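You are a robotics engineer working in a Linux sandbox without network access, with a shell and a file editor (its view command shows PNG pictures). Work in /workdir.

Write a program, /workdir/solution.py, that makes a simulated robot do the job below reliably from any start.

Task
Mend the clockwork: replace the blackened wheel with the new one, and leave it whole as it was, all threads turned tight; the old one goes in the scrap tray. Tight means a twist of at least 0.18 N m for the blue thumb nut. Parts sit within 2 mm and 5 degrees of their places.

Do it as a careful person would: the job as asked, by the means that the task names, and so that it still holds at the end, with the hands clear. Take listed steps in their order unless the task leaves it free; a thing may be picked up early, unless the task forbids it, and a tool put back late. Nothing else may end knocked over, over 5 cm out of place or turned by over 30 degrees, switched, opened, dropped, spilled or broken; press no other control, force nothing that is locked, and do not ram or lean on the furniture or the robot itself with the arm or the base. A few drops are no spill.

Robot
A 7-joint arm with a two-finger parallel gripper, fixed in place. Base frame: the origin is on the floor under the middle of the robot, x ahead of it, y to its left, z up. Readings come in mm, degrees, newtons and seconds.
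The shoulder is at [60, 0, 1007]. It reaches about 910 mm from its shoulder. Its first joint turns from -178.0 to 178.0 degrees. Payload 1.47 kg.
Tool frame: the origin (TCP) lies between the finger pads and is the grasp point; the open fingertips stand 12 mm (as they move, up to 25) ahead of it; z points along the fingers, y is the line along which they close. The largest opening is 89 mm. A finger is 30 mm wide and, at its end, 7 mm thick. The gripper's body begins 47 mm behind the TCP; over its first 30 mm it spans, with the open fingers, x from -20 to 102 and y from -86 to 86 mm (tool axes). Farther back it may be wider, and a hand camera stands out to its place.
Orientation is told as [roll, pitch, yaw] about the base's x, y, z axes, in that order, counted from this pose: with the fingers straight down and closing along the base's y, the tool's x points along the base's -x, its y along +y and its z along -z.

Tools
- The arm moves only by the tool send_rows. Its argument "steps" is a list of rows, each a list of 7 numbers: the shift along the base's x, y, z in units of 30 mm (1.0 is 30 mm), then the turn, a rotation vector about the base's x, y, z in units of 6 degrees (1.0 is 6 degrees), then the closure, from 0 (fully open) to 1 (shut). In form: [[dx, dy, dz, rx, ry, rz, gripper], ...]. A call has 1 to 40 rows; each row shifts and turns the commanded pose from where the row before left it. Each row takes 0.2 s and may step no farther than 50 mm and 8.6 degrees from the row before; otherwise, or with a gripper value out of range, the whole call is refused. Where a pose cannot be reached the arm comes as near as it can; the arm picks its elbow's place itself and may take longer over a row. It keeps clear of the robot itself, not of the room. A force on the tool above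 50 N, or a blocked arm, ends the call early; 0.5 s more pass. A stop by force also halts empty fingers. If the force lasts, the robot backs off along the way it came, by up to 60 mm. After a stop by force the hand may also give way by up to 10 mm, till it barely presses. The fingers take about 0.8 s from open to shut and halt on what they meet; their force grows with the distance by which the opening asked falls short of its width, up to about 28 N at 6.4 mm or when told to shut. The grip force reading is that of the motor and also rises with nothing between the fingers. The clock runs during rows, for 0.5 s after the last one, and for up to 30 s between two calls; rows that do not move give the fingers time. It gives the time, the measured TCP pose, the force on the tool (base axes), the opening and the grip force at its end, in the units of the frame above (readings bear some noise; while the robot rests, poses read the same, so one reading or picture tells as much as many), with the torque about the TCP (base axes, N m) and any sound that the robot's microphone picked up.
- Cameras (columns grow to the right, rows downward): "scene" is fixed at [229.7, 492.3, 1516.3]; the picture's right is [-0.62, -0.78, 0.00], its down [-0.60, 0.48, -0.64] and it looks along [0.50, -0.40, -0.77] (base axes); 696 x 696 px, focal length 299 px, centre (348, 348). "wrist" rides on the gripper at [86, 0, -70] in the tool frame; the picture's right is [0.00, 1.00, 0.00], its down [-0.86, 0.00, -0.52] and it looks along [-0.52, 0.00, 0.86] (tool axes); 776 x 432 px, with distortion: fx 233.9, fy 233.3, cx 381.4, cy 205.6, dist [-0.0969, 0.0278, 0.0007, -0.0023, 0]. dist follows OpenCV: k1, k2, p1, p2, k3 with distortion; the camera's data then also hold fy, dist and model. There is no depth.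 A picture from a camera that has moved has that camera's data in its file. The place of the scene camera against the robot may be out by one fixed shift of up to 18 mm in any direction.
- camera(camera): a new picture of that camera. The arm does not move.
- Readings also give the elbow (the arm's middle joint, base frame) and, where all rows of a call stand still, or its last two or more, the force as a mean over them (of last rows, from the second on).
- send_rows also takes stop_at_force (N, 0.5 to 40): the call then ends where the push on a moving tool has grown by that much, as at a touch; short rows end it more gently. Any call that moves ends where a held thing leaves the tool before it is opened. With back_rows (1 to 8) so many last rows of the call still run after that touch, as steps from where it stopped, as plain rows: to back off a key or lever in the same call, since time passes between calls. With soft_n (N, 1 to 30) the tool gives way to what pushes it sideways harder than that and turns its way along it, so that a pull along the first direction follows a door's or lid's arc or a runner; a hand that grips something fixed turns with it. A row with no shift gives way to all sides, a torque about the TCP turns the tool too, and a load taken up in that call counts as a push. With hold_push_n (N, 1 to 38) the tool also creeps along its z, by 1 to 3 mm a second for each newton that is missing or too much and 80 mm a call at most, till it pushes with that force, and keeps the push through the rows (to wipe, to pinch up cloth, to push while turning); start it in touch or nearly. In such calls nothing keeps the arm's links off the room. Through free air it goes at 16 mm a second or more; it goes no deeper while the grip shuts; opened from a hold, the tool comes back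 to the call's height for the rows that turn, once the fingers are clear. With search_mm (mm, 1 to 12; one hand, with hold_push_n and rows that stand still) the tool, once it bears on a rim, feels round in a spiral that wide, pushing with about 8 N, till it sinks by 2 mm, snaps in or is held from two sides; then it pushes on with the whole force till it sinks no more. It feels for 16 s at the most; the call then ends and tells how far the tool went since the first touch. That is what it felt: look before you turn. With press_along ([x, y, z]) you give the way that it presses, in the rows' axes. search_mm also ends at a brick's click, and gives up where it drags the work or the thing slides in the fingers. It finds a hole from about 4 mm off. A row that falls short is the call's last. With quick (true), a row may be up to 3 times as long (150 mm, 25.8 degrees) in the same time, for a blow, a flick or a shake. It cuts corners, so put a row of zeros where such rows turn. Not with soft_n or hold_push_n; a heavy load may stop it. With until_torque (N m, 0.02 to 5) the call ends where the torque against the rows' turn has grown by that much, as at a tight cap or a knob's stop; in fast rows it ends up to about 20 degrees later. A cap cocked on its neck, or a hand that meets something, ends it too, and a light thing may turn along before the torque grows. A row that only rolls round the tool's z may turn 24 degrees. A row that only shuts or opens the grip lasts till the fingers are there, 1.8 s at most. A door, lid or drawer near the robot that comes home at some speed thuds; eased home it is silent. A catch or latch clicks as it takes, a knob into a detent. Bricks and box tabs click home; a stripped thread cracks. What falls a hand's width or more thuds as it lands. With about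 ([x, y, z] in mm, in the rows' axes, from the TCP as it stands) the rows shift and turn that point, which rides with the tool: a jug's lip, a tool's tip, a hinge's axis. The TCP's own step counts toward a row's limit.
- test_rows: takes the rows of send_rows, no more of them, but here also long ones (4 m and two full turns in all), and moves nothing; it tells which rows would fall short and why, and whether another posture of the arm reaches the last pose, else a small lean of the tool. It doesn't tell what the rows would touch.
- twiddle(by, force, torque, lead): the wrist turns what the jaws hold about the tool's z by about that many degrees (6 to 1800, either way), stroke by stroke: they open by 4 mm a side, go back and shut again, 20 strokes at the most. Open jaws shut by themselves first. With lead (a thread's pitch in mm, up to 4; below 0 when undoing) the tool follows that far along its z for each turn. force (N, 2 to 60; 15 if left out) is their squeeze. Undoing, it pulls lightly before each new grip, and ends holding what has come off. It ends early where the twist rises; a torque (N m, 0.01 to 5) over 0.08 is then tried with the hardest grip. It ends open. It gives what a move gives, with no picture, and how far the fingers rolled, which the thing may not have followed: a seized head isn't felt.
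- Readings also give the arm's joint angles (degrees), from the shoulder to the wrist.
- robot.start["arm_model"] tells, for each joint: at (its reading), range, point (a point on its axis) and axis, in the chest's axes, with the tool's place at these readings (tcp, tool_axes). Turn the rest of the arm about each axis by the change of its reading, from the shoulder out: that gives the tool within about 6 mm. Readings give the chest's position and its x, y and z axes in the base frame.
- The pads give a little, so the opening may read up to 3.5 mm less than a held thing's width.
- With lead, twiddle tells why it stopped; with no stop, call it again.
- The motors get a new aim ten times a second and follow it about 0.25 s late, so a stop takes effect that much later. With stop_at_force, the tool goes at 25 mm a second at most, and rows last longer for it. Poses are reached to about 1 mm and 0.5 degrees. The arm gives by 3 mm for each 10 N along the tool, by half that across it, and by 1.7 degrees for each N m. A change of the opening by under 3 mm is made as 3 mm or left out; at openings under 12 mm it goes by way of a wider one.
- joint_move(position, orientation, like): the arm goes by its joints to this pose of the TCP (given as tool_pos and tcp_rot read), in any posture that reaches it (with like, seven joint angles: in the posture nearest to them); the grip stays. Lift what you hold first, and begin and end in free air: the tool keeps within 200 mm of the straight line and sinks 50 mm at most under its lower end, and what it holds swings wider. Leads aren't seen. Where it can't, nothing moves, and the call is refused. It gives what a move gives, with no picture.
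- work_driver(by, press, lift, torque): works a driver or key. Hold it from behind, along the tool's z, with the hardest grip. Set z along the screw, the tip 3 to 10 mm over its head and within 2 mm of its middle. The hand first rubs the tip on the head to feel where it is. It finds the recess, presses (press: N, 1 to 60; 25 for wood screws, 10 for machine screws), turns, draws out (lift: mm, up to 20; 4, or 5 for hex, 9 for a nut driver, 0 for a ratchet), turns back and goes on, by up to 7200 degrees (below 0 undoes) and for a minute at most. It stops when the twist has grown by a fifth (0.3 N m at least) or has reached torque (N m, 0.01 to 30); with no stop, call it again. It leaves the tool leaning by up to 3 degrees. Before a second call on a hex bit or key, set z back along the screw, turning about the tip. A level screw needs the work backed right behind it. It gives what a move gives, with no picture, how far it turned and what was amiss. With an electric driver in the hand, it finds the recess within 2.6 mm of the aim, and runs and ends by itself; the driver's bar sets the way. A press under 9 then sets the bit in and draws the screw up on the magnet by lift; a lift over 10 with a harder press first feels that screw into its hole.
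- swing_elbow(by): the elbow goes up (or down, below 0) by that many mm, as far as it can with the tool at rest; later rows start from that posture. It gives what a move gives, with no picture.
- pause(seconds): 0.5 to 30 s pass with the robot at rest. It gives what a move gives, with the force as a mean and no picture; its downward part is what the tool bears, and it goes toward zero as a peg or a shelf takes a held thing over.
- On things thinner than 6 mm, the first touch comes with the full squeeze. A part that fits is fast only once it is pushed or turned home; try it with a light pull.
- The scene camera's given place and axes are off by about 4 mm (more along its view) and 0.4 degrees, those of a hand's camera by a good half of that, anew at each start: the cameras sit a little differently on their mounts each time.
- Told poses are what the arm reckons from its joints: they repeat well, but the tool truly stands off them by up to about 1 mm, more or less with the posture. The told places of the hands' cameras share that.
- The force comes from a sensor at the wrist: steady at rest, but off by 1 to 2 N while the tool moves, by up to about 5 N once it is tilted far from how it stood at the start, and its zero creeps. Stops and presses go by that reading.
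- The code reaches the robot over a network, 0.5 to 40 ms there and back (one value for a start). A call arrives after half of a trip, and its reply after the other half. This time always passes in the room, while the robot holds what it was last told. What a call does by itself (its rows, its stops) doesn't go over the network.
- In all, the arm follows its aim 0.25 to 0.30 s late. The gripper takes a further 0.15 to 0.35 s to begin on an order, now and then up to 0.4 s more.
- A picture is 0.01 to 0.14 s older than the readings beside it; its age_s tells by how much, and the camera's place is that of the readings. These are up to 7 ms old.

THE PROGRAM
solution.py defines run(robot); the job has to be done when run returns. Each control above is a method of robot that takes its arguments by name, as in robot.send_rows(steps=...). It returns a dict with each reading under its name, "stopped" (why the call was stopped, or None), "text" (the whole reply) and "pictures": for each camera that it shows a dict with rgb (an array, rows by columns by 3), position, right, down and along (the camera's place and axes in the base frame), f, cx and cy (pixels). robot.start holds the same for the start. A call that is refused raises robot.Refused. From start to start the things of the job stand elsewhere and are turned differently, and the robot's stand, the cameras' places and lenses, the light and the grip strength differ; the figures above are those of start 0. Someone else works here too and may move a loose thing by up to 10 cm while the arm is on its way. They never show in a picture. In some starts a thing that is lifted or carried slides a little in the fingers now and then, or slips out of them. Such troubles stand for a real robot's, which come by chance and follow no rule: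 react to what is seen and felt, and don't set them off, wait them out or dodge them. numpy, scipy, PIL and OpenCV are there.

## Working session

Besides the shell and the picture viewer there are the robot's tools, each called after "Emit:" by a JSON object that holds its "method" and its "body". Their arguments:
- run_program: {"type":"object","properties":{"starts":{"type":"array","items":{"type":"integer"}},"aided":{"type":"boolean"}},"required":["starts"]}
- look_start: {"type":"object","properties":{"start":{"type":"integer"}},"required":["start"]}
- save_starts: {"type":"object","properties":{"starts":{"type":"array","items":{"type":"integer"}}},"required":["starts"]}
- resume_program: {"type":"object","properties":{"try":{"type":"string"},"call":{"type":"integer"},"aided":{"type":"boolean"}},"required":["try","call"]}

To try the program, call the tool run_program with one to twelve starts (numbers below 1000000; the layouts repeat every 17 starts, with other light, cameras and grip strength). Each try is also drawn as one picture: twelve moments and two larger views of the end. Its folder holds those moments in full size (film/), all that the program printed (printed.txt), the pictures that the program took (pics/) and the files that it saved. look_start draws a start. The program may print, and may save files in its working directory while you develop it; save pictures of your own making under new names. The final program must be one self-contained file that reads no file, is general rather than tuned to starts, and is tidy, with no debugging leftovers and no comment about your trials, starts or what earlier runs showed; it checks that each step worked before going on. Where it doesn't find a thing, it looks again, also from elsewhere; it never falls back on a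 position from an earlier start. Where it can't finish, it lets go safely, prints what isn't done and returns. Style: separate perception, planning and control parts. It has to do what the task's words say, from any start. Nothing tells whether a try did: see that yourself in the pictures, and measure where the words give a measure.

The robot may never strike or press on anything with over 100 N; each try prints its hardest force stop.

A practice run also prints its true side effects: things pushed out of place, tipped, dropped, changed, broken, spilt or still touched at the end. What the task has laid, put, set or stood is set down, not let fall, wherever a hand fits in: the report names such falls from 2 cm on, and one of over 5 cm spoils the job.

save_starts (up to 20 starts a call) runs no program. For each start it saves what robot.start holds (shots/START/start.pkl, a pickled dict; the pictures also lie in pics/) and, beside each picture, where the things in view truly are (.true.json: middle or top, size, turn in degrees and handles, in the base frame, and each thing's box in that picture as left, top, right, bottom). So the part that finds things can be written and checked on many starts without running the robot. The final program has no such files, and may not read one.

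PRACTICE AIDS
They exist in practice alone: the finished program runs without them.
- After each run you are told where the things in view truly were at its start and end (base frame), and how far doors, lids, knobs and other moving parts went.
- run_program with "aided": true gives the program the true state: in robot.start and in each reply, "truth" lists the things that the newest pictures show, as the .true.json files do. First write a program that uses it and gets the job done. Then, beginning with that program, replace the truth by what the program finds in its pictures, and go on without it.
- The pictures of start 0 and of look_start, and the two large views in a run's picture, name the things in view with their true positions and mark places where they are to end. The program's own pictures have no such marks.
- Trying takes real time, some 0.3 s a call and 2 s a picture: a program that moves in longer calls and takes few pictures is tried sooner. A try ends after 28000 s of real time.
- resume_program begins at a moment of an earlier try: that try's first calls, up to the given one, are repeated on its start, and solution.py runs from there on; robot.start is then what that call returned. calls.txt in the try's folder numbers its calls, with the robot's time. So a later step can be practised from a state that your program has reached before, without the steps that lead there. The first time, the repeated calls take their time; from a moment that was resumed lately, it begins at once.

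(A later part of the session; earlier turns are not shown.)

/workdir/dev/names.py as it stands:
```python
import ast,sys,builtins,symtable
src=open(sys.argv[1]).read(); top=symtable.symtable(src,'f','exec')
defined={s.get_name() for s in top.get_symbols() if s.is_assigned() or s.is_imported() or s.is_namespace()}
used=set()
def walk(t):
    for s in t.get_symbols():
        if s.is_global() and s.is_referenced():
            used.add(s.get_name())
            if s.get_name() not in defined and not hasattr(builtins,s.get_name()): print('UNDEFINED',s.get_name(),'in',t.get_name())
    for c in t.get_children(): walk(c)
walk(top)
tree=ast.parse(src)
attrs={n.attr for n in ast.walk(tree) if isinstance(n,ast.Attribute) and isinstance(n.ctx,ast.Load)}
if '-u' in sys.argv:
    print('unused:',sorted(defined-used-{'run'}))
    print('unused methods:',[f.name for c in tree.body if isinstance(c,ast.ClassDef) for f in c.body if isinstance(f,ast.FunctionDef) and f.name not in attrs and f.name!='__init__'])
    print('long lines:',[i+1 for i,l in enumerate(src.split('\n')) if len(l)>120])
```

```bash
cd /workdir; wc -l dev/src/*.py; cat dev/build.sh; ls; ls runs 2>/dev/null | tail
```

```text
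   58 dev/src/a_head.py
  114 dev/src/b_solids.py
  185 dev/src/c_things.py
  184 dev/src/d_vision.py
  264 dev/src/e_search.py
  320 dev/src/f_plan.py
  176 dev/src/g_control.py
  453 dev/src/h_job.py
 1754 total
#!/bin/bash
# build.sh [final | extra dev files...]
cd /workdir
if [ "$1" = final ]; then cat dev/src/*.py > solution.py; else cat dev/src/*.py "$@" dev/rec.py > solution.py; fi
python -m py_compile solution.py && python dev/names.py solution.py && wc -l solution.py
__pycache__
dev
pics
runs
shots
solution.py
start0
019_start202
019_start203
019_start204
019_start205
019_start206
019_start207
019_start208
019_start209
019_start210
019_start211
```

```bash
cd /workdir; cat dev/src/a_head.py dev/src/b_solids.py dev/src/c_things.py dev/src/d_vision.py
```

```text
"""Mend the clockwork: swap the blackened wheel for the new one and do the thumb nuts up again.

The file has five parts: the shapes of the things, perception, planning, control and the job.
Lengths are in mm and angles in degrees; a pose is a 4 x 4 matrix in the base frame.
"""
from functools import cached_property, lru_cache
from itertools import product

import cv2
import numpy as np
from scipy.spatial.transform import Rotation

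UP = np.array([0.0, 0.0, 1.0])
FINGERS_DOWN = np.diag([-1.0, 1.0, -1.0])


def pose_of(position=(0, 0, 0), rotation=np.eye(3)):
    pose = np.eye(4)
    pose[:3, :3], pose[:3, 3] = rotation, position
    return pose


def turn(vector):
    return cv2.Rodrigues(np.radians(np.asarray(vector, float)))[0]


def flat_pose(x, y, z, yaw=0.0):
    return pose_of((x, y, z), turn(yaw * UP))


def apply(pose, points):
    return np.asarray(points) @ pose[:3, :3].T + pose[:3, 3]


def inverse(pose):
    return pose_of(-pose[:3, 3] @ pose[:3, :3], pose[:3, :3].T)


def shifted(pose, shift):
    return pose_of(pose[:3, 3] + shift, pose[:3, :3])


def heading(vector):
    return np.degrees(np.arctan2(vector[1], vector[0]))


def direction(angle):
    return turn(angle * UP)[:, 0]


def tilt_of(pose):
    return np.degrees(np.arccos(np.clip(pose[2, 2], -1, 1)))


def wrapped(angle, period=360.0):
    return (angle + period / 2) % period - period / 2


# ======================================================================================
# Shapes
# ======================================================================================

SPACING = 2.5
SKIN = 0.3
ALL, OUTLINE, SHARP = "all edges", "all but the holes", "all but toothed rims"


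@lru_cache(maxsize=None)
def circle(x, y, z, radius):
    """Points, tangents and outward normals along a level circle."""
    count = max(10, int(2 * np.pi * radius / SPACING))
    angle = np.arange(count) * 2 * np.pi / count
    out = np.stack([np.cos(angle), np.sin(angle), np.zeros(count)], 1)
    return out * radius + [x, y, z], np.cross(UP, out), out


def segment(start, end):
    """Points and tangents along a straight edge."""
    span = np.subtract(end, start)
    count = max(2, int(np.linalg.norm(span) / SPACING))
    points = start + span * ((np.arange(count) + 0.5) / count)[:, None]
    return points, np.tile(span / np.linalg.norm(span), (count, 1))


def crossing(start, step, low, high):
    """Between which fractions of its length a line lies between two bounds."""
    step = np.where(np.abs(step) < 1e-9, 1e-9, step)
    first, second = (low - start) / step, (high - start) / step
    return np.minimum(first, second), np.maximum(first, second)


class Cylinder:
    """An upright cylinder; `holes` are (x, y, radius). A thin one shows only its outline."""

    def __init__(self, x, y, radius, low, high, holes=(), drawn=True, toothed=False):
        self.centre, self.radius, self.low, self.high = np.array([x, y, 0.0]), radius, low, high
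        self.holes, self.drawn, self.toothed = holes, drawn, toothed

    def corners(self):
        return np.concatenate([circle(*self.centre[:2], z, self.radius)[0] for z in (self.low, self.high)])

    def edges(self, eye, detail):
        found, thick = [], self.high - self.low > 6
        for z, face_seen in ((self.high, eye[2] > self.high), (self.low, eye[2] < self.low)):
            points, tangents, out = circle(*self.centre[:2], z, self.radius)
            wall_seen = np.sum((eye - points) * out, 1) > 0
            keep = (wall_seen | face_seen) if thick else (wall_seen != face_seen)
            keep &= not (self.toothed and detail == SHARP)
            found.append((points[keep], tangents[keep]))
            if face_seen and detail != OUTLINE:
                found += [circle(self.centre[0] + x, self.centre[1] + y, z, r)[:2] for x, y, r in self.holes]
        towards = (eye - self.centre) * [1, 1, 0]
        distance = np.linalg.norm(towards)
        if thick and distance > 3 * self.radius:
            for side in (-1, 1):
                angle = heading(towards) + side * np.degrees(np.arccos(self.radius / distance))
                foot = self.centre + self.radius * direction(angle)
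                found.append(segment(foot + self.low * UP, foot + self.high * UP))
        return found

    def hides(self, points, eye):
        ray = eye - points
        enter, leave = crossing(points[:, 2], ray[:, 2], self.low + SKIN, self.high - SKIN)
        enter, leave = np.maximum(enter, 0), np.minimum(leave, 1)
        offset, flat = (points - self.centre)[:, :2], ray[:, :2]
        nearest = np.clip(-np.sum(offset * flat, 1) / (np.sum(flat * flat, 1) + 1e-9), enter, leave)
        gap = np.linalg.norm(offset + nearest[:, None] * flat, axis=1)
        return (enter < leave) & (gap < self.radius - SKIN)


class Box:
    """A box between two corners; `holes` are (x, y, radius). Its level edges are drawn."""

    def __init__(self, low, high, holes=(), drawn=True):
        self.low, self.high = np.array(low, float), np.array(high, float)
        self.holes, self.drawn = holes, drawn

    def corners(self):
        return np.array(list(product(*zip(self.low, self.high))))

    def edges(self, eye, detail):
        (x0, y0, z0), (x1, y1, z1) = self.low, self.high
        corners = np.array([[x0, y0, 0], [x1, y0, 0], [x1, y1, 0], [x0, y1, 0], [x0, y0, 0]])
        found, thick = [], z1 - z0 > 6
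        for z, face_seen in ((z1, eye[2] > z1), (z0, eye[2] < z0)):
            for start, end in zip(corners[:-1], corners[1:]):
                wall_seen = (eye - start) @ np.cross(end - start, UP) > 0
                if (wall_seen or face_seen) if thick else (wall_seen != face_seen):
                    found.append(segment(start + z * UP, end + z * UP))
            if face_seen and detail != OUTLINE:
                found += [circle(x, y, z, r)[:2] for x, y, r in self.holes]
        return found

    def hides(self, points, eye):
        enter, leave = crossing(points, eye - points, self.low + SKIN, self.high - SKIN)
        return np.maximum(enter.max(1), 0) < np.minimum(leave.min(1), 1)


def hidden(solids, points, eye):
    """Which points the solids hide from the eye, all in one frame."""
    return np.any([solid.hides(points, eye) for solid in solids], axis=0)


def outline(solids, pose, eye, detail=ALL):
    """Points and tangents, in the base frame, of the edges that a thing shows to the eye."""
    eye = apply(inverse(pose), eye)
    found = [edge for solid in solids if solid.drawn for edge in solid.edges(eye, detail)]
    points, tangents = (np.concatenate(part) for part in zip(*found))
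    keep = ~hidden(solids, points, eye)
    return apply(pose, points[keep]), tangents[keep] @ pose[:3, :3].T


BENCH = 780.0
STUDS = (-72.0, 72.0)
PINS = (-32.0, 0.0, 32.0)
PLATE_TOP, PILLAR_TOP, PIN_TOP, BRIDGE_TOP, STUD_TOP, CLOCK_TOP = 26.0, 57.0, 63.0, 65.0, 75.0, 78.0
PITCH, THREAD_LENGTH = 1.0, 6.0
TRAY_FLOOR = 4.0
FULLY_OPEN = 88.7
PAD_HALF_WIDTH = 15.0
BRASS, COPPER, STEEL = ((0.5, 1), (0, 0.42)), ((0.3, 0.72), (0, 0.45)), ((0.64, 1.2), (0.4, 1.3))
BLACKENED, BLUE, RED = ((0.78, 1.2), (0.35, 1)), ((0.6, 3), (0.65, 5)), ((0, 0.6), (0.1, 0.6))


def fingertips(opening):
    """How far the fingertips stand ahead of the TCP."""
    return float(np.interp(opening, [16, 26, 40, 60, FULLY_OPEN], [25.1, 24.9, 24.1, 21.0, 12.1]))


def hand_shape(opening):
    """The fingers and the gripper's body, in the tool frame."""
    tip, solids = fingertips(opening), [Box((-23, -48, -170), (23, 48, -44))]
    for front, back, thickness in ((0, 18, 7), (18, 38, 12), (38, 52, 22), (52, 80, 46)):
        for side in (-1, 1):
            near, far = sorted((side * (opening / 2 - 0.5), side * (opening / 2 + thickness)))
            solids.append(Box((-PAD_HALF_WIDTH, near, tip - back), (PAD_HALF_WIDTH, far, tip - front)))
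    return solids


@lru_cache(maxsize=None)
def hand_points(opening):
    """Points that fill the hand, with its knuckles, its camera and the wrist, in the tool frame."""
    knuckles = 60 + 0.3 * opening
    boxes = hand_shape(opening) + [Box((-15, -knuckles, -90), (15, knuckles, -47)),
                                   Box((20, -25, -100), (102, 25, -47)), Box((-55, -55, -300), (55, 55, -150))]
    clouds = []
    for box in boxes:
        spacing = 6 if box.high[2] > -30 else 10
        counts = np.clip((box.high - box.low) // spacing + 2, 2, 8).astype(int)
        clouds.append(list(product(*map(np.linspace, box.low, box.high, counts))))
    return np.concatenate(clouds)


class Thing:
    """Something on the bench: its shape, its looks, and where it was last seen.

    `period` is the turn about its axis after which it looks the same (0 if it is round).
    `rests` are the tilts at which it can lie on a level surface.
    `paints` are (points, tint); a tint bounds the green and the blue as shares of the red.
    """

    def __init__(self, name, solids, radius, height, period, rests=(0,), paints=()):
        self.name, self.solids, self.radius, self.height = name, solids, radius, height
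        self.period, self.rests, self.paints = period, rests, paints
        self.pose, self.mounted, self.doubtful = None, False, False

    def middle(self, pose=None):
        return apply(self.pose if pose is None else pose, [0, 0, self.height / 2])

    def corners(self, pose):
        return apply(pose, np.concatenate([solid.corners() for solid in self.solids]))

    def underside(self, pose):
        return self.corners(pose)[:, 2].min()


class Part(Thing):
    """A piece of the clockwork that the robot handles; its first solid is its main body.

    `seat` is its place in the clockwork, and `entry` the height at which it meets its pin or stud.
    The fingers take it by its neck, which begins at the height `neck`, or by its rim if it lies overturned.
    """

    def __init__(self, *shape, seat, entry, neck, neck_width, **looks):
        super().__init__(*shape, **looks)
        self.seat, self.entry, self.neck, self.neck_width = np.array(seat), entry, neck, neck_width
        self.mounted, self.overturned = True, False

    @property
    def width(self):
        return 2 * self.solids[0].radius if self.overturned else self.neck_width

    @property
    def opening(self):
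        return self.width + 12


def rings(radius, *heights):
    return np.concatenate([circle(0, 0, z, radius)[0] for z in heights])


def wheel(name, pin, radius, face, hole_radius, pinion, tint):
    """A toothed disc with five holes, a hub of the same metal above it and a steel pinion below."""
    hub, top, back = 5.75, 30.2, face - 3
    holes = [(*(0.615 * radius * direction(angle)[:2]), hole_radius) for angle in range(0, 360, 72)]
    solids = [Cylinder(0, 0, radius, back, face, holes, toothed=True),
              Cylinder(0, 0, hub, face, top, [(0, 0, 1.8)]),
              Cylinder(0, 0, pinion, 0, back, [(0, 0, 2.1)], toothed=True)]
    rests = (0, heading((radius - pinion, back)), heading((hub - radius, top - face)), 180)
    paints = [(rings(0.87 * radius, back, face), tint), (rings(4, top), tint), (rings(4, 0), STEEL)]
    return Part(name, solids, radius + 1, 30.0, 72, rests=rests, paints=paints,
                seat=(pin, 0, PLATE_TOP), entry=PIN_TOP, neck=max(17.0, face + 2), neck_width=2 * hub)


def thumb_nut(name, stud):
    solids = [Cylinder(0, 0, 12.45, 2.7, 12.7, [(0, 0, 3.2)]), Cylinder(0, 0, 7, 0, 2.7, [(0, 0, 4.0)])]
    return Part(name, solids, 13, 13.0, 0, rests=(0, 90, 180),
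                paints=[(rings(9, 2.7, 12.7), BLUE)],
                seat=(stud, 0, BRIDGE_TOP), entry=STUD_TOP, neck=2.0, neck_width=25.0)


def bridge():
    holes = [(x, 0, 2.8) for x in PINS] + [(x, 0, 4.2) for x in STUDS]
    return Part("bridge", [Box((-83.7, -7.9, 0.3), (83.7, 7.9, 7.8), holes)], 84, 8.0, 180,
                seat=(0, 0, PILLAR_TOP), entry=STUD_TOP, neck=1.2, neck_width=16.0)


def clockwork(whole):
    """The plate with what is fixed to it, and if whole with its bridge and nuts.

    The origin is on the bench under the middle pin; x runs from the worn wheel to the silver one.
    """
    solids = [Box((-85.6, -33.8, 23), (85.6, 93.5, PLATE_TOP)), Box((-80, -28, 0), (80, 88, 23), drawn=False),
              Cylinder(-32, 47.2, 40, 27.1, 29.3), Cylinder(-32, 47.2, 17.9, 29.3, 48.2),
              Cylinder(-32, 47.2, 11.5, 48.2, 51.1), Cylinder(45, 50, 17.1, 33.6, 35.6)]
    solids += [Cylinder(x, 0, 5.7, PLATE_TOP, PILLAR_TOP) for x in STUDS]
    solids += [Cylinder(x, 0, 1.5, PLATE_TOP, PIN_TOP, drawn=False) for x in PINS]
    solids += [Cylinder(-32, 47.2, 3, 51.1, 62, drawn=False)]
    if whole:
        solids += [Box((-83.7, -7.9, 57.3), (83.7, 7.9, 64.8), [(x, 0, 2.8) for x in PINS]),
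                   Box((-58, -24, PLATE_TOP), (53, 24, 42), drawn=False)]
        solids += [Cylinder(x, 0, 12.45, 67.7, 77.7, [(0, 0, 3.2)]) for x in STUDS]
    else:
        solids += [Cylinder(x, 0, 3, PILLAR_TOP, STUD_TOP, drawn=False) for x in STUDS]
    return Thing("clockwork", solids, 127, CLOCK_TOP, 360)


def scrap_tray():
    return Thing("scrap tray", [Box((-49, -44, 1), (49, 44, 22))], 67, 22.0, 180, paints=[(rings(34, 22), RED)])


class Scene:
    """What the robot knows of the bench."""

    def __init__(self):
        self.clock, self.tray, self.bridge = clockwork(False), scrap_tray(), bridge()
        self.old = wheel("blackened wheel", PINS[0], 25.6, 8.2, 5.0, 7.2, BLACKENED)
        self.new = wheel("new wheel", PINS[0], 25.6, 8.2, 5.0, 7.2, BRASS)
        self.copper = wheel("copper wheel", PINS[1], 23.3, 14.2, 4.65, 6.2, COPPER)
        self.silver = wheel("silver wheel", PINS[2], 20.5, 20.3, 3.85, 7.7, STEEL)
        self.nuts = [thumb_nut("first thumb nut", STUDS[0]), thumb_nut("second thumb nut", STUDS[1])]
        self.parts = [self.old, self.new, self.copper, self.silver, self.bridge, *self.nuts]
        self.new.mounted = False

    def seat_of(self, part):
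        return self.clock.pose @ pose_of(part.seat)

    def rise_of(self, part):
        return part.pose[2, 3] - self.seat_of(part)[2, 3]

    def is_seated(self, part, rest=0.0):
        return part.mounted and not part.doubtful and self.rise_of(part) < rest + 2.5

    def seat_is_free_for(self, part):
        return not any(other.mounted and np.array_equal(other.seat, part.seat)
                       for other in self.parts if other is not part)

    def is_in_tray(self, part):
        middle = apply(inverse(self.tray.pose), part.middle())
        return bool(np.all(np.abs(middle) < self.tray.solids[0].high + [-12, -12, 6]))

    def put_clock(self, pose):
        """Records the clockwork's pose; the parts on it go along."""
        before, self.clock.pose = self.clock.pose, pose
        for part in self.parts:
            if part.mounted:
                part.pose = self.seat_of(part) if part.pose is None else pose @ inverse(before) @ part.pose

    def things(self, *but):
        return [thing for thing in (self.clock, self.tray, *self.parts) if thing.pose is not None and thing not in but]

    def screens(self, thing):
        """The shapes and poses of what stands near enough to hide some of a thing."""
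        return [(other.solids, other.pose) for other in self.things(thing, self.tray)
                if np.linalg.norm(other.middle() - thing.middle()) < other.radius + thing.radius + 40]


# ======================================================================================
# Perception
# ======================================================================================

class View:
    """A wrist picture, with the camera's data and the hand's state when it was taken.

    `mount` is the correction to the camera's told place: a shift and a turn in its own axes.
    The array is shared by all views, so that a calibration serves the older ones too.
    """

    def __init__(self, picture, tool, opening, mount):
        self.rgb, self.tool, self.mount = picture["rgb"], tool, mount
        self.hand = hand_shape(opening)
        axes = np.stack([picture[key] for key in ("right", "down", "along")], 1)
        self.told = pose_of(picture["position"], Rotation.from_matrix(axes).as_matrix())
        self.focal = np.array([picture["f"], picture.get("fy", picture["f"])])
        self.middle = np.array([picture["cx"], picture["cy"]])
        self.distortion = [float(k) for k in picture.get("dist", [0] * 5)]
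        self.fields = {}

    def camera(self, extra=np.zeros(6)):
        mount = self.mount + extra
        return self.told @ pose_of(mount[:3], turn(mount[3:]))

    @property
    def eye(self):
        return self.camera()[:3, 3]

    def pixels(self, points, extra=np.zeros(6)):
        """Where points of the base frame appear; those behind the camera land far outside."""
        back = inverse(self.camera(extra)).astype(points.dtype)
        x, y, depth = np.moveaxis(apply(back, points), -1, 0)
        x, y = x / np.maximum(depth, 1), y / np.maximum(depth, 1)
        square = np.minimum(x * x + y * y, 6)
        k1, k2, p1, p2, k3 = self.distortion
        scale = 1 + square * (k1 + square * (k2 + square * k3))
        bent = np.stack([x * scale + 2 * p1 * x * y + p2 * (square + 2 * x * x),
                         y * scale + 2 * p2 * x * y + p1 * (square + 2 * y * y)], -1)
        return np.where(depth[..., None] > 1, bent * self.focal + self.middle, -1e3).astype(np.float32)

    def sees(self, points):
        """Which points are in the picture and not behind the hand."""
        pixels, back = self.pixels(points), inverse(self.tool)
        inside = np.all((pixels > 4) & (pixels < np.array(self.rgb.shape[1::-1]) - 5), axis=1)
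        return inside & ~hidden(self.hand, apply(back, points), apply(back, self.eye))

    def covered(self, clouds):
        """The pixels on or next to convex bodies, each given by its corners."""
        mask = np.zeros(self.rgb.shape[:2], np.uint8)
        for pixels in map(self.pixels, clouds):
            if pixels.min() > -999:
                cv2.fillConvexPoly(mask, cv2.convexHull(pixels.astype(np.int32)), 1)
        return cv2.dilate(mask, np.ones((5, 5), np.uint8)) > 0

    @cached_property
    def clear(self):
        """The pixels that the hand leaves free."""
        before_camera = [np.maximum(box.corners(), [-np.inf, -np.inf, -62]) for box in self.hand]
        return np.uint8(~self.covered([apply(self.tool, corners) for corners in before_camera]))

    def gradients(self, blur):
        image = cv2.GaussianBlur(self.rgb.astype(np.float32), (0, 0), blur)
        return [cv2.Sobel(image, cv2.CV_32F, *order, scale=1 / 8) for order in ((1, 0), (0, 1))]

    @cached_property
    def slopes(self):
        """The three colours' gradients along the columns and along the rows."""
        return self.gradients(0.7)

    def grain(self, spread):
        """The direction of edges as a doubled angle, its length near 1 on any clear edge."""
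        if spread not in self.fields:
            across, down = self.gradients(1.0)
            xx, yy, xy = (np.sum(a * b, 2) for a, b in ((across, across), (down, down), (across, down)))
            light = cv2.GaussianBlur(self.rgb.max(2).astype(np.float32), (0, 0), 3)
            floor = (1.5 + light / 50) ** 2
            field = np.dstack([xx - yy, 2 * xy]) / (xx + yy + floor)[..., None]
            self.fields[spread] = cv2.GaussianBlur(field * self.clear[..., None], (0, 0), spread)
        return self.fields[spread]

    def edges(self, solids, pose, others=(), detail=ALL, whole=False):
        """The visible edge points of a thing, their pixels and their normals in the picture.

        `others` are (solids, pose) that may hide it; `whole` keeps what the hand or the border cuts off.
        """
        points, tangents = outline(solids, pose, self.eye, detail)
        keep = np.full(len(points), True) if whole else self.sees(points)
        for other_solids, other_pose in others:
            back = inverse(other_pose)
            keep &= ~hidden(other_solids, apply(back, points), apply(back, self.eye))
        points, tangents = points[keep], tangents[keep]
        pixels = self.pixels(points)
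        along = self.pixels(points + tangents) - pixels
        along /= np.linalg.norm(along, axis=1, keepdims=True) + 1e-9
        return points, pixels, np.stack([-along[:, 1], along[:, 0]], 1)


def sample(image, pixels):
    """Image values at pixels that are given as rows x columns x 2."""
    return cv2.remap(image, np.ascontiguousarray(pixels, np.float32), None, cv2.INTER_LINEAR)


def edge_offsets(view, pixels, normals, reach):
    """How far along its normal the best edge lies from each pixel, and how clear that edge is."""
    steps = np.arange(-reach - 0.5, reach + 0.75, 0.5)
    line = pixels[:, None] + steps[None, :, None] * normals[:, None]
    along = normals[:, None, ::-1] * [1, -1]
    across, down = view.slopes
    slope = sum(sample(across, line + side * along) * normals[:, None, :1]
                + sample(down, line + side * along) * normals[:, None, 1:]
                for side in (-2, -1, 0, 1, 2)) / 5
    strength = np.linalg.norm(slope, axis=2)
    before, here, after = strength[:, :-2], strength[:, 1:-1], strength[:, 2:]
    merit = np.where((here >= before) & (here > after), here, 0) * np.exp(-(steps[1:-1] / reach) ** 2)
    best = np.arange(len(pixels)), merit.argmax(1)
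    bend = np.minimum(before[best] - 2 * here[best] + after[best], -1e-6)
    offsets = steps[1:-1][best[1]] + 0.25 * np.clip((before[best] - after[best]) / bend, -1, 1)
    return offsets, (merit[best] > 0) * here[best] ** 2 / (here[best] ** 2 + 16)


def nudged(pose, change):
    """A pose shifted and turned along its own axes."""
    return pose @ pose_of(change[:3], turn(change[3:]))


def fit(solids, pose, views, freedom, reaches, frame=None, others=(), detail=ALL, mount_freedom=(0,) * 6):
    """Moves a thing's pose until its edges lie on those of the pictures.

    `freedom` is the spread allowed along and about the axes of `frame`, by default the thing's own;
    0 holds it fast. With `mount_freedom` the camera's mount is corrected as well.
    """
    spread = np.concatenate([freedom, mount_freedom])
    free = np.flatnonzero(spread)
    frame = pose if frame is None else frame
    within, change = inverse(frame) @ pose, np.zeros(6)
    for reach in reaches:
        slopes, misses, weights = [], [], []
        for view in views:
            points, pixels, normals = view.edges(solids, pose, others, detail)
            if len(points) < 5:
                continue
            local = apply(inverse(nudged(frame, change)), points)
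            moves = [view.pixels(apply(nudged(frame, change + step[:6]), local), step[6:]) - pixels
                     for step in 0.2 * np.eye(12)[free]]
            offsets, clarity = edge_offsets(view, pixels, normals, reach)
            slopes.append(np.stack([np.sum(move * normals, 1) / 0.2 for move in moves], 1))
            misses.append(offsets)
            weights.append(clarity)
        if not slopes:
            break
        slopes, misses, weights = (np.concatenate(part) for part in (slopes, misses, weights))
        so_far = np.concatenate([change, views[0].mount])[free]
        stiffness, step = np.diag(spread[free] ** -2.0), np.zeros(len(free))
        for _ in range(6):
            trust = weights / (1 + ((misses - slopes @ step) / (0.3 * reach)) ** 2) ** 2
            step = np.linalg.solve(slopes.T @ (trust[:, None] * slopes) + stiffness,
                                   slopes.T @ (trust * misses) - stiffness @ so_far)
        update = np.zeros(12)
        update[free] = step
        change += update[:6]
        views[0].mount += update[6:]
        pose = nudged(frame, change) @ within
    return pose


def ballot(normals):
    """Normals as doubled angles, weighted so that no one direction of edge outvotes the others."""
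    doubled = np.stack([normals[:, 0] ** 2 - normals[:, 1] ** 2, 2 * normals[:, 0] * normals[:, 1]], 1)
    crowding = np.mean(np.exp(3 * (doubled @ doubled.T - 1)), 1)
    weights = 1 / np.maximum(crowding, 0.15)
    return doubled * (weights / weights.mean())[:, None]


def match(solids, pose, views, others=(), blur=0.6):
    """How well the pictures bear out a pose: near 0 for chance, near 1 if all edges are there."""
    votes = [np.zeros(10)]
    for view in views:
        points, pixels, normals = view.edges(solids, pose, others)
        if len(points):
            votes.append(np.sum(sample(view.grain(blur), pixels[None])[0] * ballot(normals), 1))
    return float(np.concatenate(votes).mean())
```

```bash
cd /workdir; cat dev/src/e_search.py
```

```text
def resting_poses(thing, tilt, levels):
    """The ways in which a thing may lie with a tilt at these heights over the bench, above the base's origin."""
    tilted = pose_of(rotation=turn((0, tilt, 0)))
    lift = -thing.underside(tilted) if tilt else 0.0
    period = 360 if 0 < tilt < 180 else thing.period * (thing.period > 90)
    return [flat_pose(0, 0, BENCH + level + lift, yaw) @ tilted
            for level in levels for yaw in np.arange(0, max(period, 1), 20 if thing.radius < 40 else 6)]


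def scan(solids, poses, views, centre, radius, step, count):
    """The best few placings of the poses on a grid round a centre, by their sketched edges."""
    tiles = int(np.ceil(2 * radius / (32 * step)))
    side = 2 * radius / tiles
    ticks = np.arange(step / 2, side, step) - side / 2
    shifts = np.array([(x, y, 0) for x in ticks for y in ticks], np.float32)
    found = []
    for column, row in product(np.arange(tiles) - (tiles - 1) / 2, repeat=2):
        middle = np.array([centre[0] + column * side, centre[1] + row * side, 0])
        placed = [shifted(pose, middle) for pose in poses]
        ground = shifts + placed[0][:3, 3]
        cover, scores = np.zeros(len(shifts)), np.zeros((len(poses), len(shifts)))
        for view in views:
            seen = view.sees(ground) if radius > 20 else True
            if not np.any(seen):
                continue
            cover += seen
            depth = np.linalg.norm(ground.mean(0) - view.eye)
            field = view.grain(max(0.6, round(0.8 * step * view.focal[0] / depth) / 2))
            for score, pose in zip(scores, placed):
                points, _, normals = view.edges(solids, pose, detail=OUTLINE, whole=True)
                pick = np.linspace(0, len(points) - 1, min(len(points), 60)).astype(int)
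                pixels = view.pixels(shifts[:, None] + points[pick].astype(np.float32))
                score += seen * np.einsum("ijk,jk->i", sample(field, pixels), ballot(normals[pick])) / len(pick)
        scores /= cover + 0.3
        for index in np.argsort(-scores.max(0))[:20 * count]:
            best = scores[:, index].argmax()
            found.append((scores[best, index], shifted(placed[best], shifts[index])))
    chosen = []
    for score, pose in sorted(found, key=lambda item: -item[0]):
        if score > 0 and all(np.linalg.norm(pose[:2, 3] - other[:2, 3]) > 2.5 * step for other in chosen):
            chosen.append(pose)
            if len(chosen) == count:
                break
    return chosen


def refine(thing, pose, views, freedom, axes=None, others=()):
    """Fits a thing from a rough pose and gives the score and the pose.

    `freedom` is the spread along x, y and z and about x and y, in the thing's own axes or in `axes`.
    """
    is_wheel, spin = 0 < thing.period < 90, 5 * (thing.period > 0)
    frame = pose_of(thing.middle(pose), pose[:3, :3] if axes is None else axes)
    if is_wheel:
        rough = fit(thing.solids, pose, views, [*freedom, 0], (5, 4, 3), frame, others, OUTLINE)
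        pose = max((nudged(rough, [0, 0, 0, 0, 0, angle]) for angle in range(0, thing.period, 8)),
                   key=lambda spun: match(thing.solids, spun, views, others, blur=1.5))
    else:
        pose = fit(thing.solids, pose, views, [*freedom, spin], (5, 4, 3), frame, others)
    pose = fit(thing.solids, pose, views, [*freedom, spin], (3, 2, 2), frame, others)
    return match(thing.solids, pose, views, others), pose


def best_of(findings):
    """The (score, pose) with the highest score."""
    return max(findings, key=lambda finding: finding[0], default=(0.0, None))


def colour_at(view, points):
    """The median colour of a picture at those of the points that it shows, or None."""
    points = points[view.sees(points)]
    if len(points) < 5:
        return None
    return np.median(sample(view.rgb, view.pixels(points)[None])[0], 0)


def off_colour(thing, pose, views):
    """How many of a thing's painted patches show their tint in none of the views; glare is not judged."""
    count = 0
    for points, tint in thing.paints:
        shown = [points[~hidden(thing.solids, points, apply(inverse(pose), view.eye))] for view in views]
        colours = [colour_at(view, apply(pose, patch)) for view, patch in zip(views, shown)]
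        shares = [colour[1:] / max(colour[0], 1) for colour in colours if colour is not None and colour.max() < 235]
        low, high = np.transpose(tint)
        count += bool(shares) and not any(np.all((low <= share) & (share <= high)) for share in shares)
    return count


def search(thing, views, centre, radius, levels=(0,), count=5):
    """The scores and poses at which a loose thing may lie round a centre, the likeliest first.

    A pose counts for a little less if it is off colour or raised over the bench, and for far less if it is
    sunk into the bench or floats over the highest of the levels.
    """
    if not isinstance(thing, Part):
        step, freedom = 7, [7, 7, 0, 0, 0]
    elif thing.radius > 40:
        step, freedom = 4, [6, 6, 2, 2, 2]
    else:
        step, freedom = 3, [4, 4, 4, 8, 8]
    found = []
    for tilt in thing.rests:
        on_bench = thing.middle(resting_poses(thing, tilt, (0,))[0])[2]
        for rough in scan(thing.solids, resting_poses(thing, tilt, levels), views, centre, radius, step, count):
            score, pose = refine(thing, rough, views, freedom)
            raised = thing.middle(pose)[2] - on_bench
            doubt = np.interp(raised, [-20, -1.5, 1, 3, max(levels) + 5, max(levels) + 25], [2, 0, 0, 0.07, 0.07, 1])
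            found.append((score - doubt - 0.07 * off_colour(thing, pose, views), score, pose))
    return [finding[1:] for finding in sorted(found, key=lambda finding: -finding[0])]


def calibrate(pose, views):
    """Fits the whole clockwork together with the camera's mount."""
    solids = clockwork(True).solids
    pose = fit(solids, pose, views, [8, 8, 0, 0, 0, 4], (9, 7, 5, 4, 3, 2, 2, 2), mount_freedom=[2.5] * 3 + [0.3] * 3)
    return match(solids, pose, views), pose


def track_clock(scene, views):
    """Fits the clockwork near the place where it was last seen."""
    clock, others = scene.clock, scene.screens(scene.clock)
    flat = flat_pose(*clock.pose[:2, 3], BENCH, heading(clock.pose[:, 0]))
    pose = fit(clock.solids, flat, views, [3, 3, 0.7, 0, 0, 2], (6, 4, 3, 2, 2), others=others)
    return match(clock.solids, pose, views, others), pose


def on_its_pin(scene, part, views):
    """Fits a part that is on its pin or stud, at any height."""
    others = [(thing.solids, thing.pose) for thing in scene.things(part, scene.tray)
              if thing is scene.clock or thing.mounted]
    return best_of(refine(part, shifted(scene.seat_of(part), rise * UP), views, [0.15, 0.15, 3, 0, 0], others=others)
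                   for rise in np.arange(0, 15, 3.5))


def levelled(pose):
    """A nearly upright pose made quite upright, and put on the bench if it is nearly there."""
    if tilt_of(pose) > 4:
        return pose
    return flat_pose(*pose[:2, 3], BENCH if abs(pose[2, 3] - BENCH) < 2.5 else pose[2, 3], heading(pose[:, 0]))


def confirm(scene, thing, view):
    """Fits a loose thing near the place where it was last seen."""
    if not isinstance(thing, Part):
        freedom = [7, 7, 0, 0, 0]
    elif tilt_of(thing.pose) < 0.1:
        freedom = [3, 3, 0, 0, 0]
    else:
        freedom = [1.5, 1.5, 1.5, 1, 1]
    return refine(thing, thing.pose, [view], freedom, others=scene.screens(thing))


def in_hand(part, view):
    """Fits a held part, which may have slid down between the pads.

    A shift towards the camera would look just like a slide, so none is allowed for.
    """
    axes = Rotation.align_vectors([part.pose[:3, 2], view.tool[:3, 1]], [UP, (0, 1, 0)], [np.inf, 1])[0].as_matrix()

    def attempt(slide):
        _, pose = refine(part, nudged(part.pose, [0, 0, -slide, 0, 0, 0]), [view], [0, 1.5, 3, 0, 0], axes)
        pose = fit(part.solids, pose, [view], [0, 1.5, 3, 0, 0, 3 * (part.period > 0)], (2, 2, 1.5),
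                   pose_of(part.middle(pose), axes), detail=SHARP)
        return match(part.solids, pose, [view]), pose

    score, pose = best_of(attempt(slide) for slide in (0, 3.5, 7))
    slid = (part.pose - pose)[:3, 3] @ pose[:3, 2]
    return score, pose if abs(slid) > 2 else shifted(pose, slid * pose[:3, 2])


def hsv(rgb):
    return cv2.cvtColor(np.float32(rgb), cv2.COLOR_RGB2HSV)


def keep_large(mask, area):
    """The connected patches of a mask that have at least so many cells."""
    _, labels, stats, _ = cv2.connectedComponentsWithStats(mask.astype(np.uint8), connectivity=4)
    return (stats[:, cv2.CC_STAT_AREA] >= area)[labels] & (labels > 0)


class Grid:
    """Square cells that lie on the bench round a centre."""

    def __init__(self, centre, half, cell):
        self.corner, self.cell, ticks = np.subtract(centre[:2], half), cell, np.arange(0, 2 * half, cell)
        self.points = np.dstack([*np.meshgrid(*(self.corner[:, None] + ticks)), np.full((len(ticks),) * 2, BENCH)])

    def disc(self, radius):
        size = 2 * int(round(radius / self.cell)) + 1
        return cv2.getStructuringElement(cv2.MORPH_ELLIPSE, (size, size))

    def grown(self, mask, radius):
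        return cv2.dilate(mask.astype(np.uint8), self.disc(radius)) > 0

    def cells(self, points):
        """The columns and rows under points of the base frame."""
        cells = np.round((np.asarray(points)[..., :2] - self.corner) / self.cell).astype(np.int32)
        return np.clip(cells, 0, len(self.points) - 1)

    def read(self, grid, points):
        cells = self.cells(points)
        return grid[cells[..., 1], cells[..., 0]]

    def draw(self, placed):
        """A height grid of things at given poses."""
        heights = np.zeros(self.points.shape[:2], np.float32)
        clouds = [apply(pose, solid.corners()) for thing, pose in placed for solid in thing.solids]
        for cloud in sorted(clouds, key=lambda cloud: cloud[:, 2].max()):
            cv2.fillConvexPoly(heights, cv2.convexHull(self.cells(cloud)), float(cloud[:, 2].max() - BENCH))
        return heights

    def clash(self, heights, tool, opening):
        """How deep the hand would be in the obstacles of a height grid."""
        points = apply(tool, hand_points(round(opening)))
        return np.maximum(self.read(heights, points) + BENCH - points[:, 2], 0).sum() / 20


class BenchMap(Grid):
    """A top view of the bench.

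    `inland` is each cell's distance behind the front edge. `fixed` is the height that the hand has to
    allow for what is neither bare wood nor a thing of the job: wide patches may be tall, the rest is low.
    """

    CLUTTER, TALL = 45.0, 230.0

    def __init__(self, views, scene):
        super().__init__((0, 0), 1100, 4.0)
        ring = circle(*apply(scene.clock.pose, [0, 30, 0]), 150)[0]
        colours = [colour for view in views if (colour := colour_at(view, ring)) is not None]
        wood = hsv([[np.median(colours, 0)]])[0, 0]
        votes, voters, glares, screens = np.sum([self.vote(view, wood, scene) for view in views], 0)
        bare = keep_large((votes > 0) & (votes >= 0.5 * voters), 1500)
        self.inland = self.behind_front_edge(bare)
        footprints = self.draw([(thing, thing.pose) for thing in scene.things()]) > 0
        known = self.grown(footprints, 16) | self.grown((voters == 0) & (screens > 0), 24)
        taken = keep_large(~bare & ~known, 10) & (self.inland > 8)
        doubtful = taken & ~((voters == 0) & (glares > 0))
        tall = self.grown(cv2.morphologyEx(doubtful.astype(np.uint8), cv2.MORPH_OPEN, self.disc(44)), 20)
        self.fixed = np.maximum(taken * self.CLUTTER, (tall & taken) * self.TALL).astype(np.float32)

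    def vote(self, view, wood, scene):
        """The cells that a view shows as bare wood, can judge, loses in glare and has behind known things."""
        hue, saturation, value = cv2.split(hsv(cv2.GaussianBlur(view.rgb, (0, 0), 1.0)))
        slope = np.sqrt(sum(np.sum(part ** 2, 2) for part in view.gradients(1.0)))
        even = slope < 3 + value / 45
        like_wood = even & (np.abs(wrapped(hue - wood[0])) < 10) & (saturation > 0.7 * wood[1])
        glare = even & ~like_wood & (value > wood[2])
        screen = view.covered(apply(thing.pose, solid.corners()) for thing in scene.things() for solid in thing.solids)
        pixels = view.pixels(self.points)
        steep = np.linalg.norm((self.points - view.eye)[..., :2], axis=2) < 1.7 * (view.eye[2] - BENCH)
        judged, dazzled, screened = (steep & (sample(view.clear & mask, pixels) > 0)
                                     for mask in (~glare & ~screen, glare, screen))
        shown = (judged & (sample(like_wood.astype(np.uint8), pixels) > 0)).astype(np.uint8)
        return keep_large(cv2.morphologyEx(shown, cv2.MORPH_OPEN, self.disc(8)), 500), judged, dazzled, screened

    def behind_front_edge(self, bare):
        """The front edge is the line, facing the robot, that most of the bare wood's border lies on."""
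        places = self.points[bare]
        normals = [direction(angle) for angle in np.arange(-90, 90, 0.5)]
        normal = max(normals, key=lambda normal: np.sum(places @ normal < np.percentile(places @ normal, 0.3) + 10))
        return self.points @ normal - np.percentile(places @ normal, 0.3)
```

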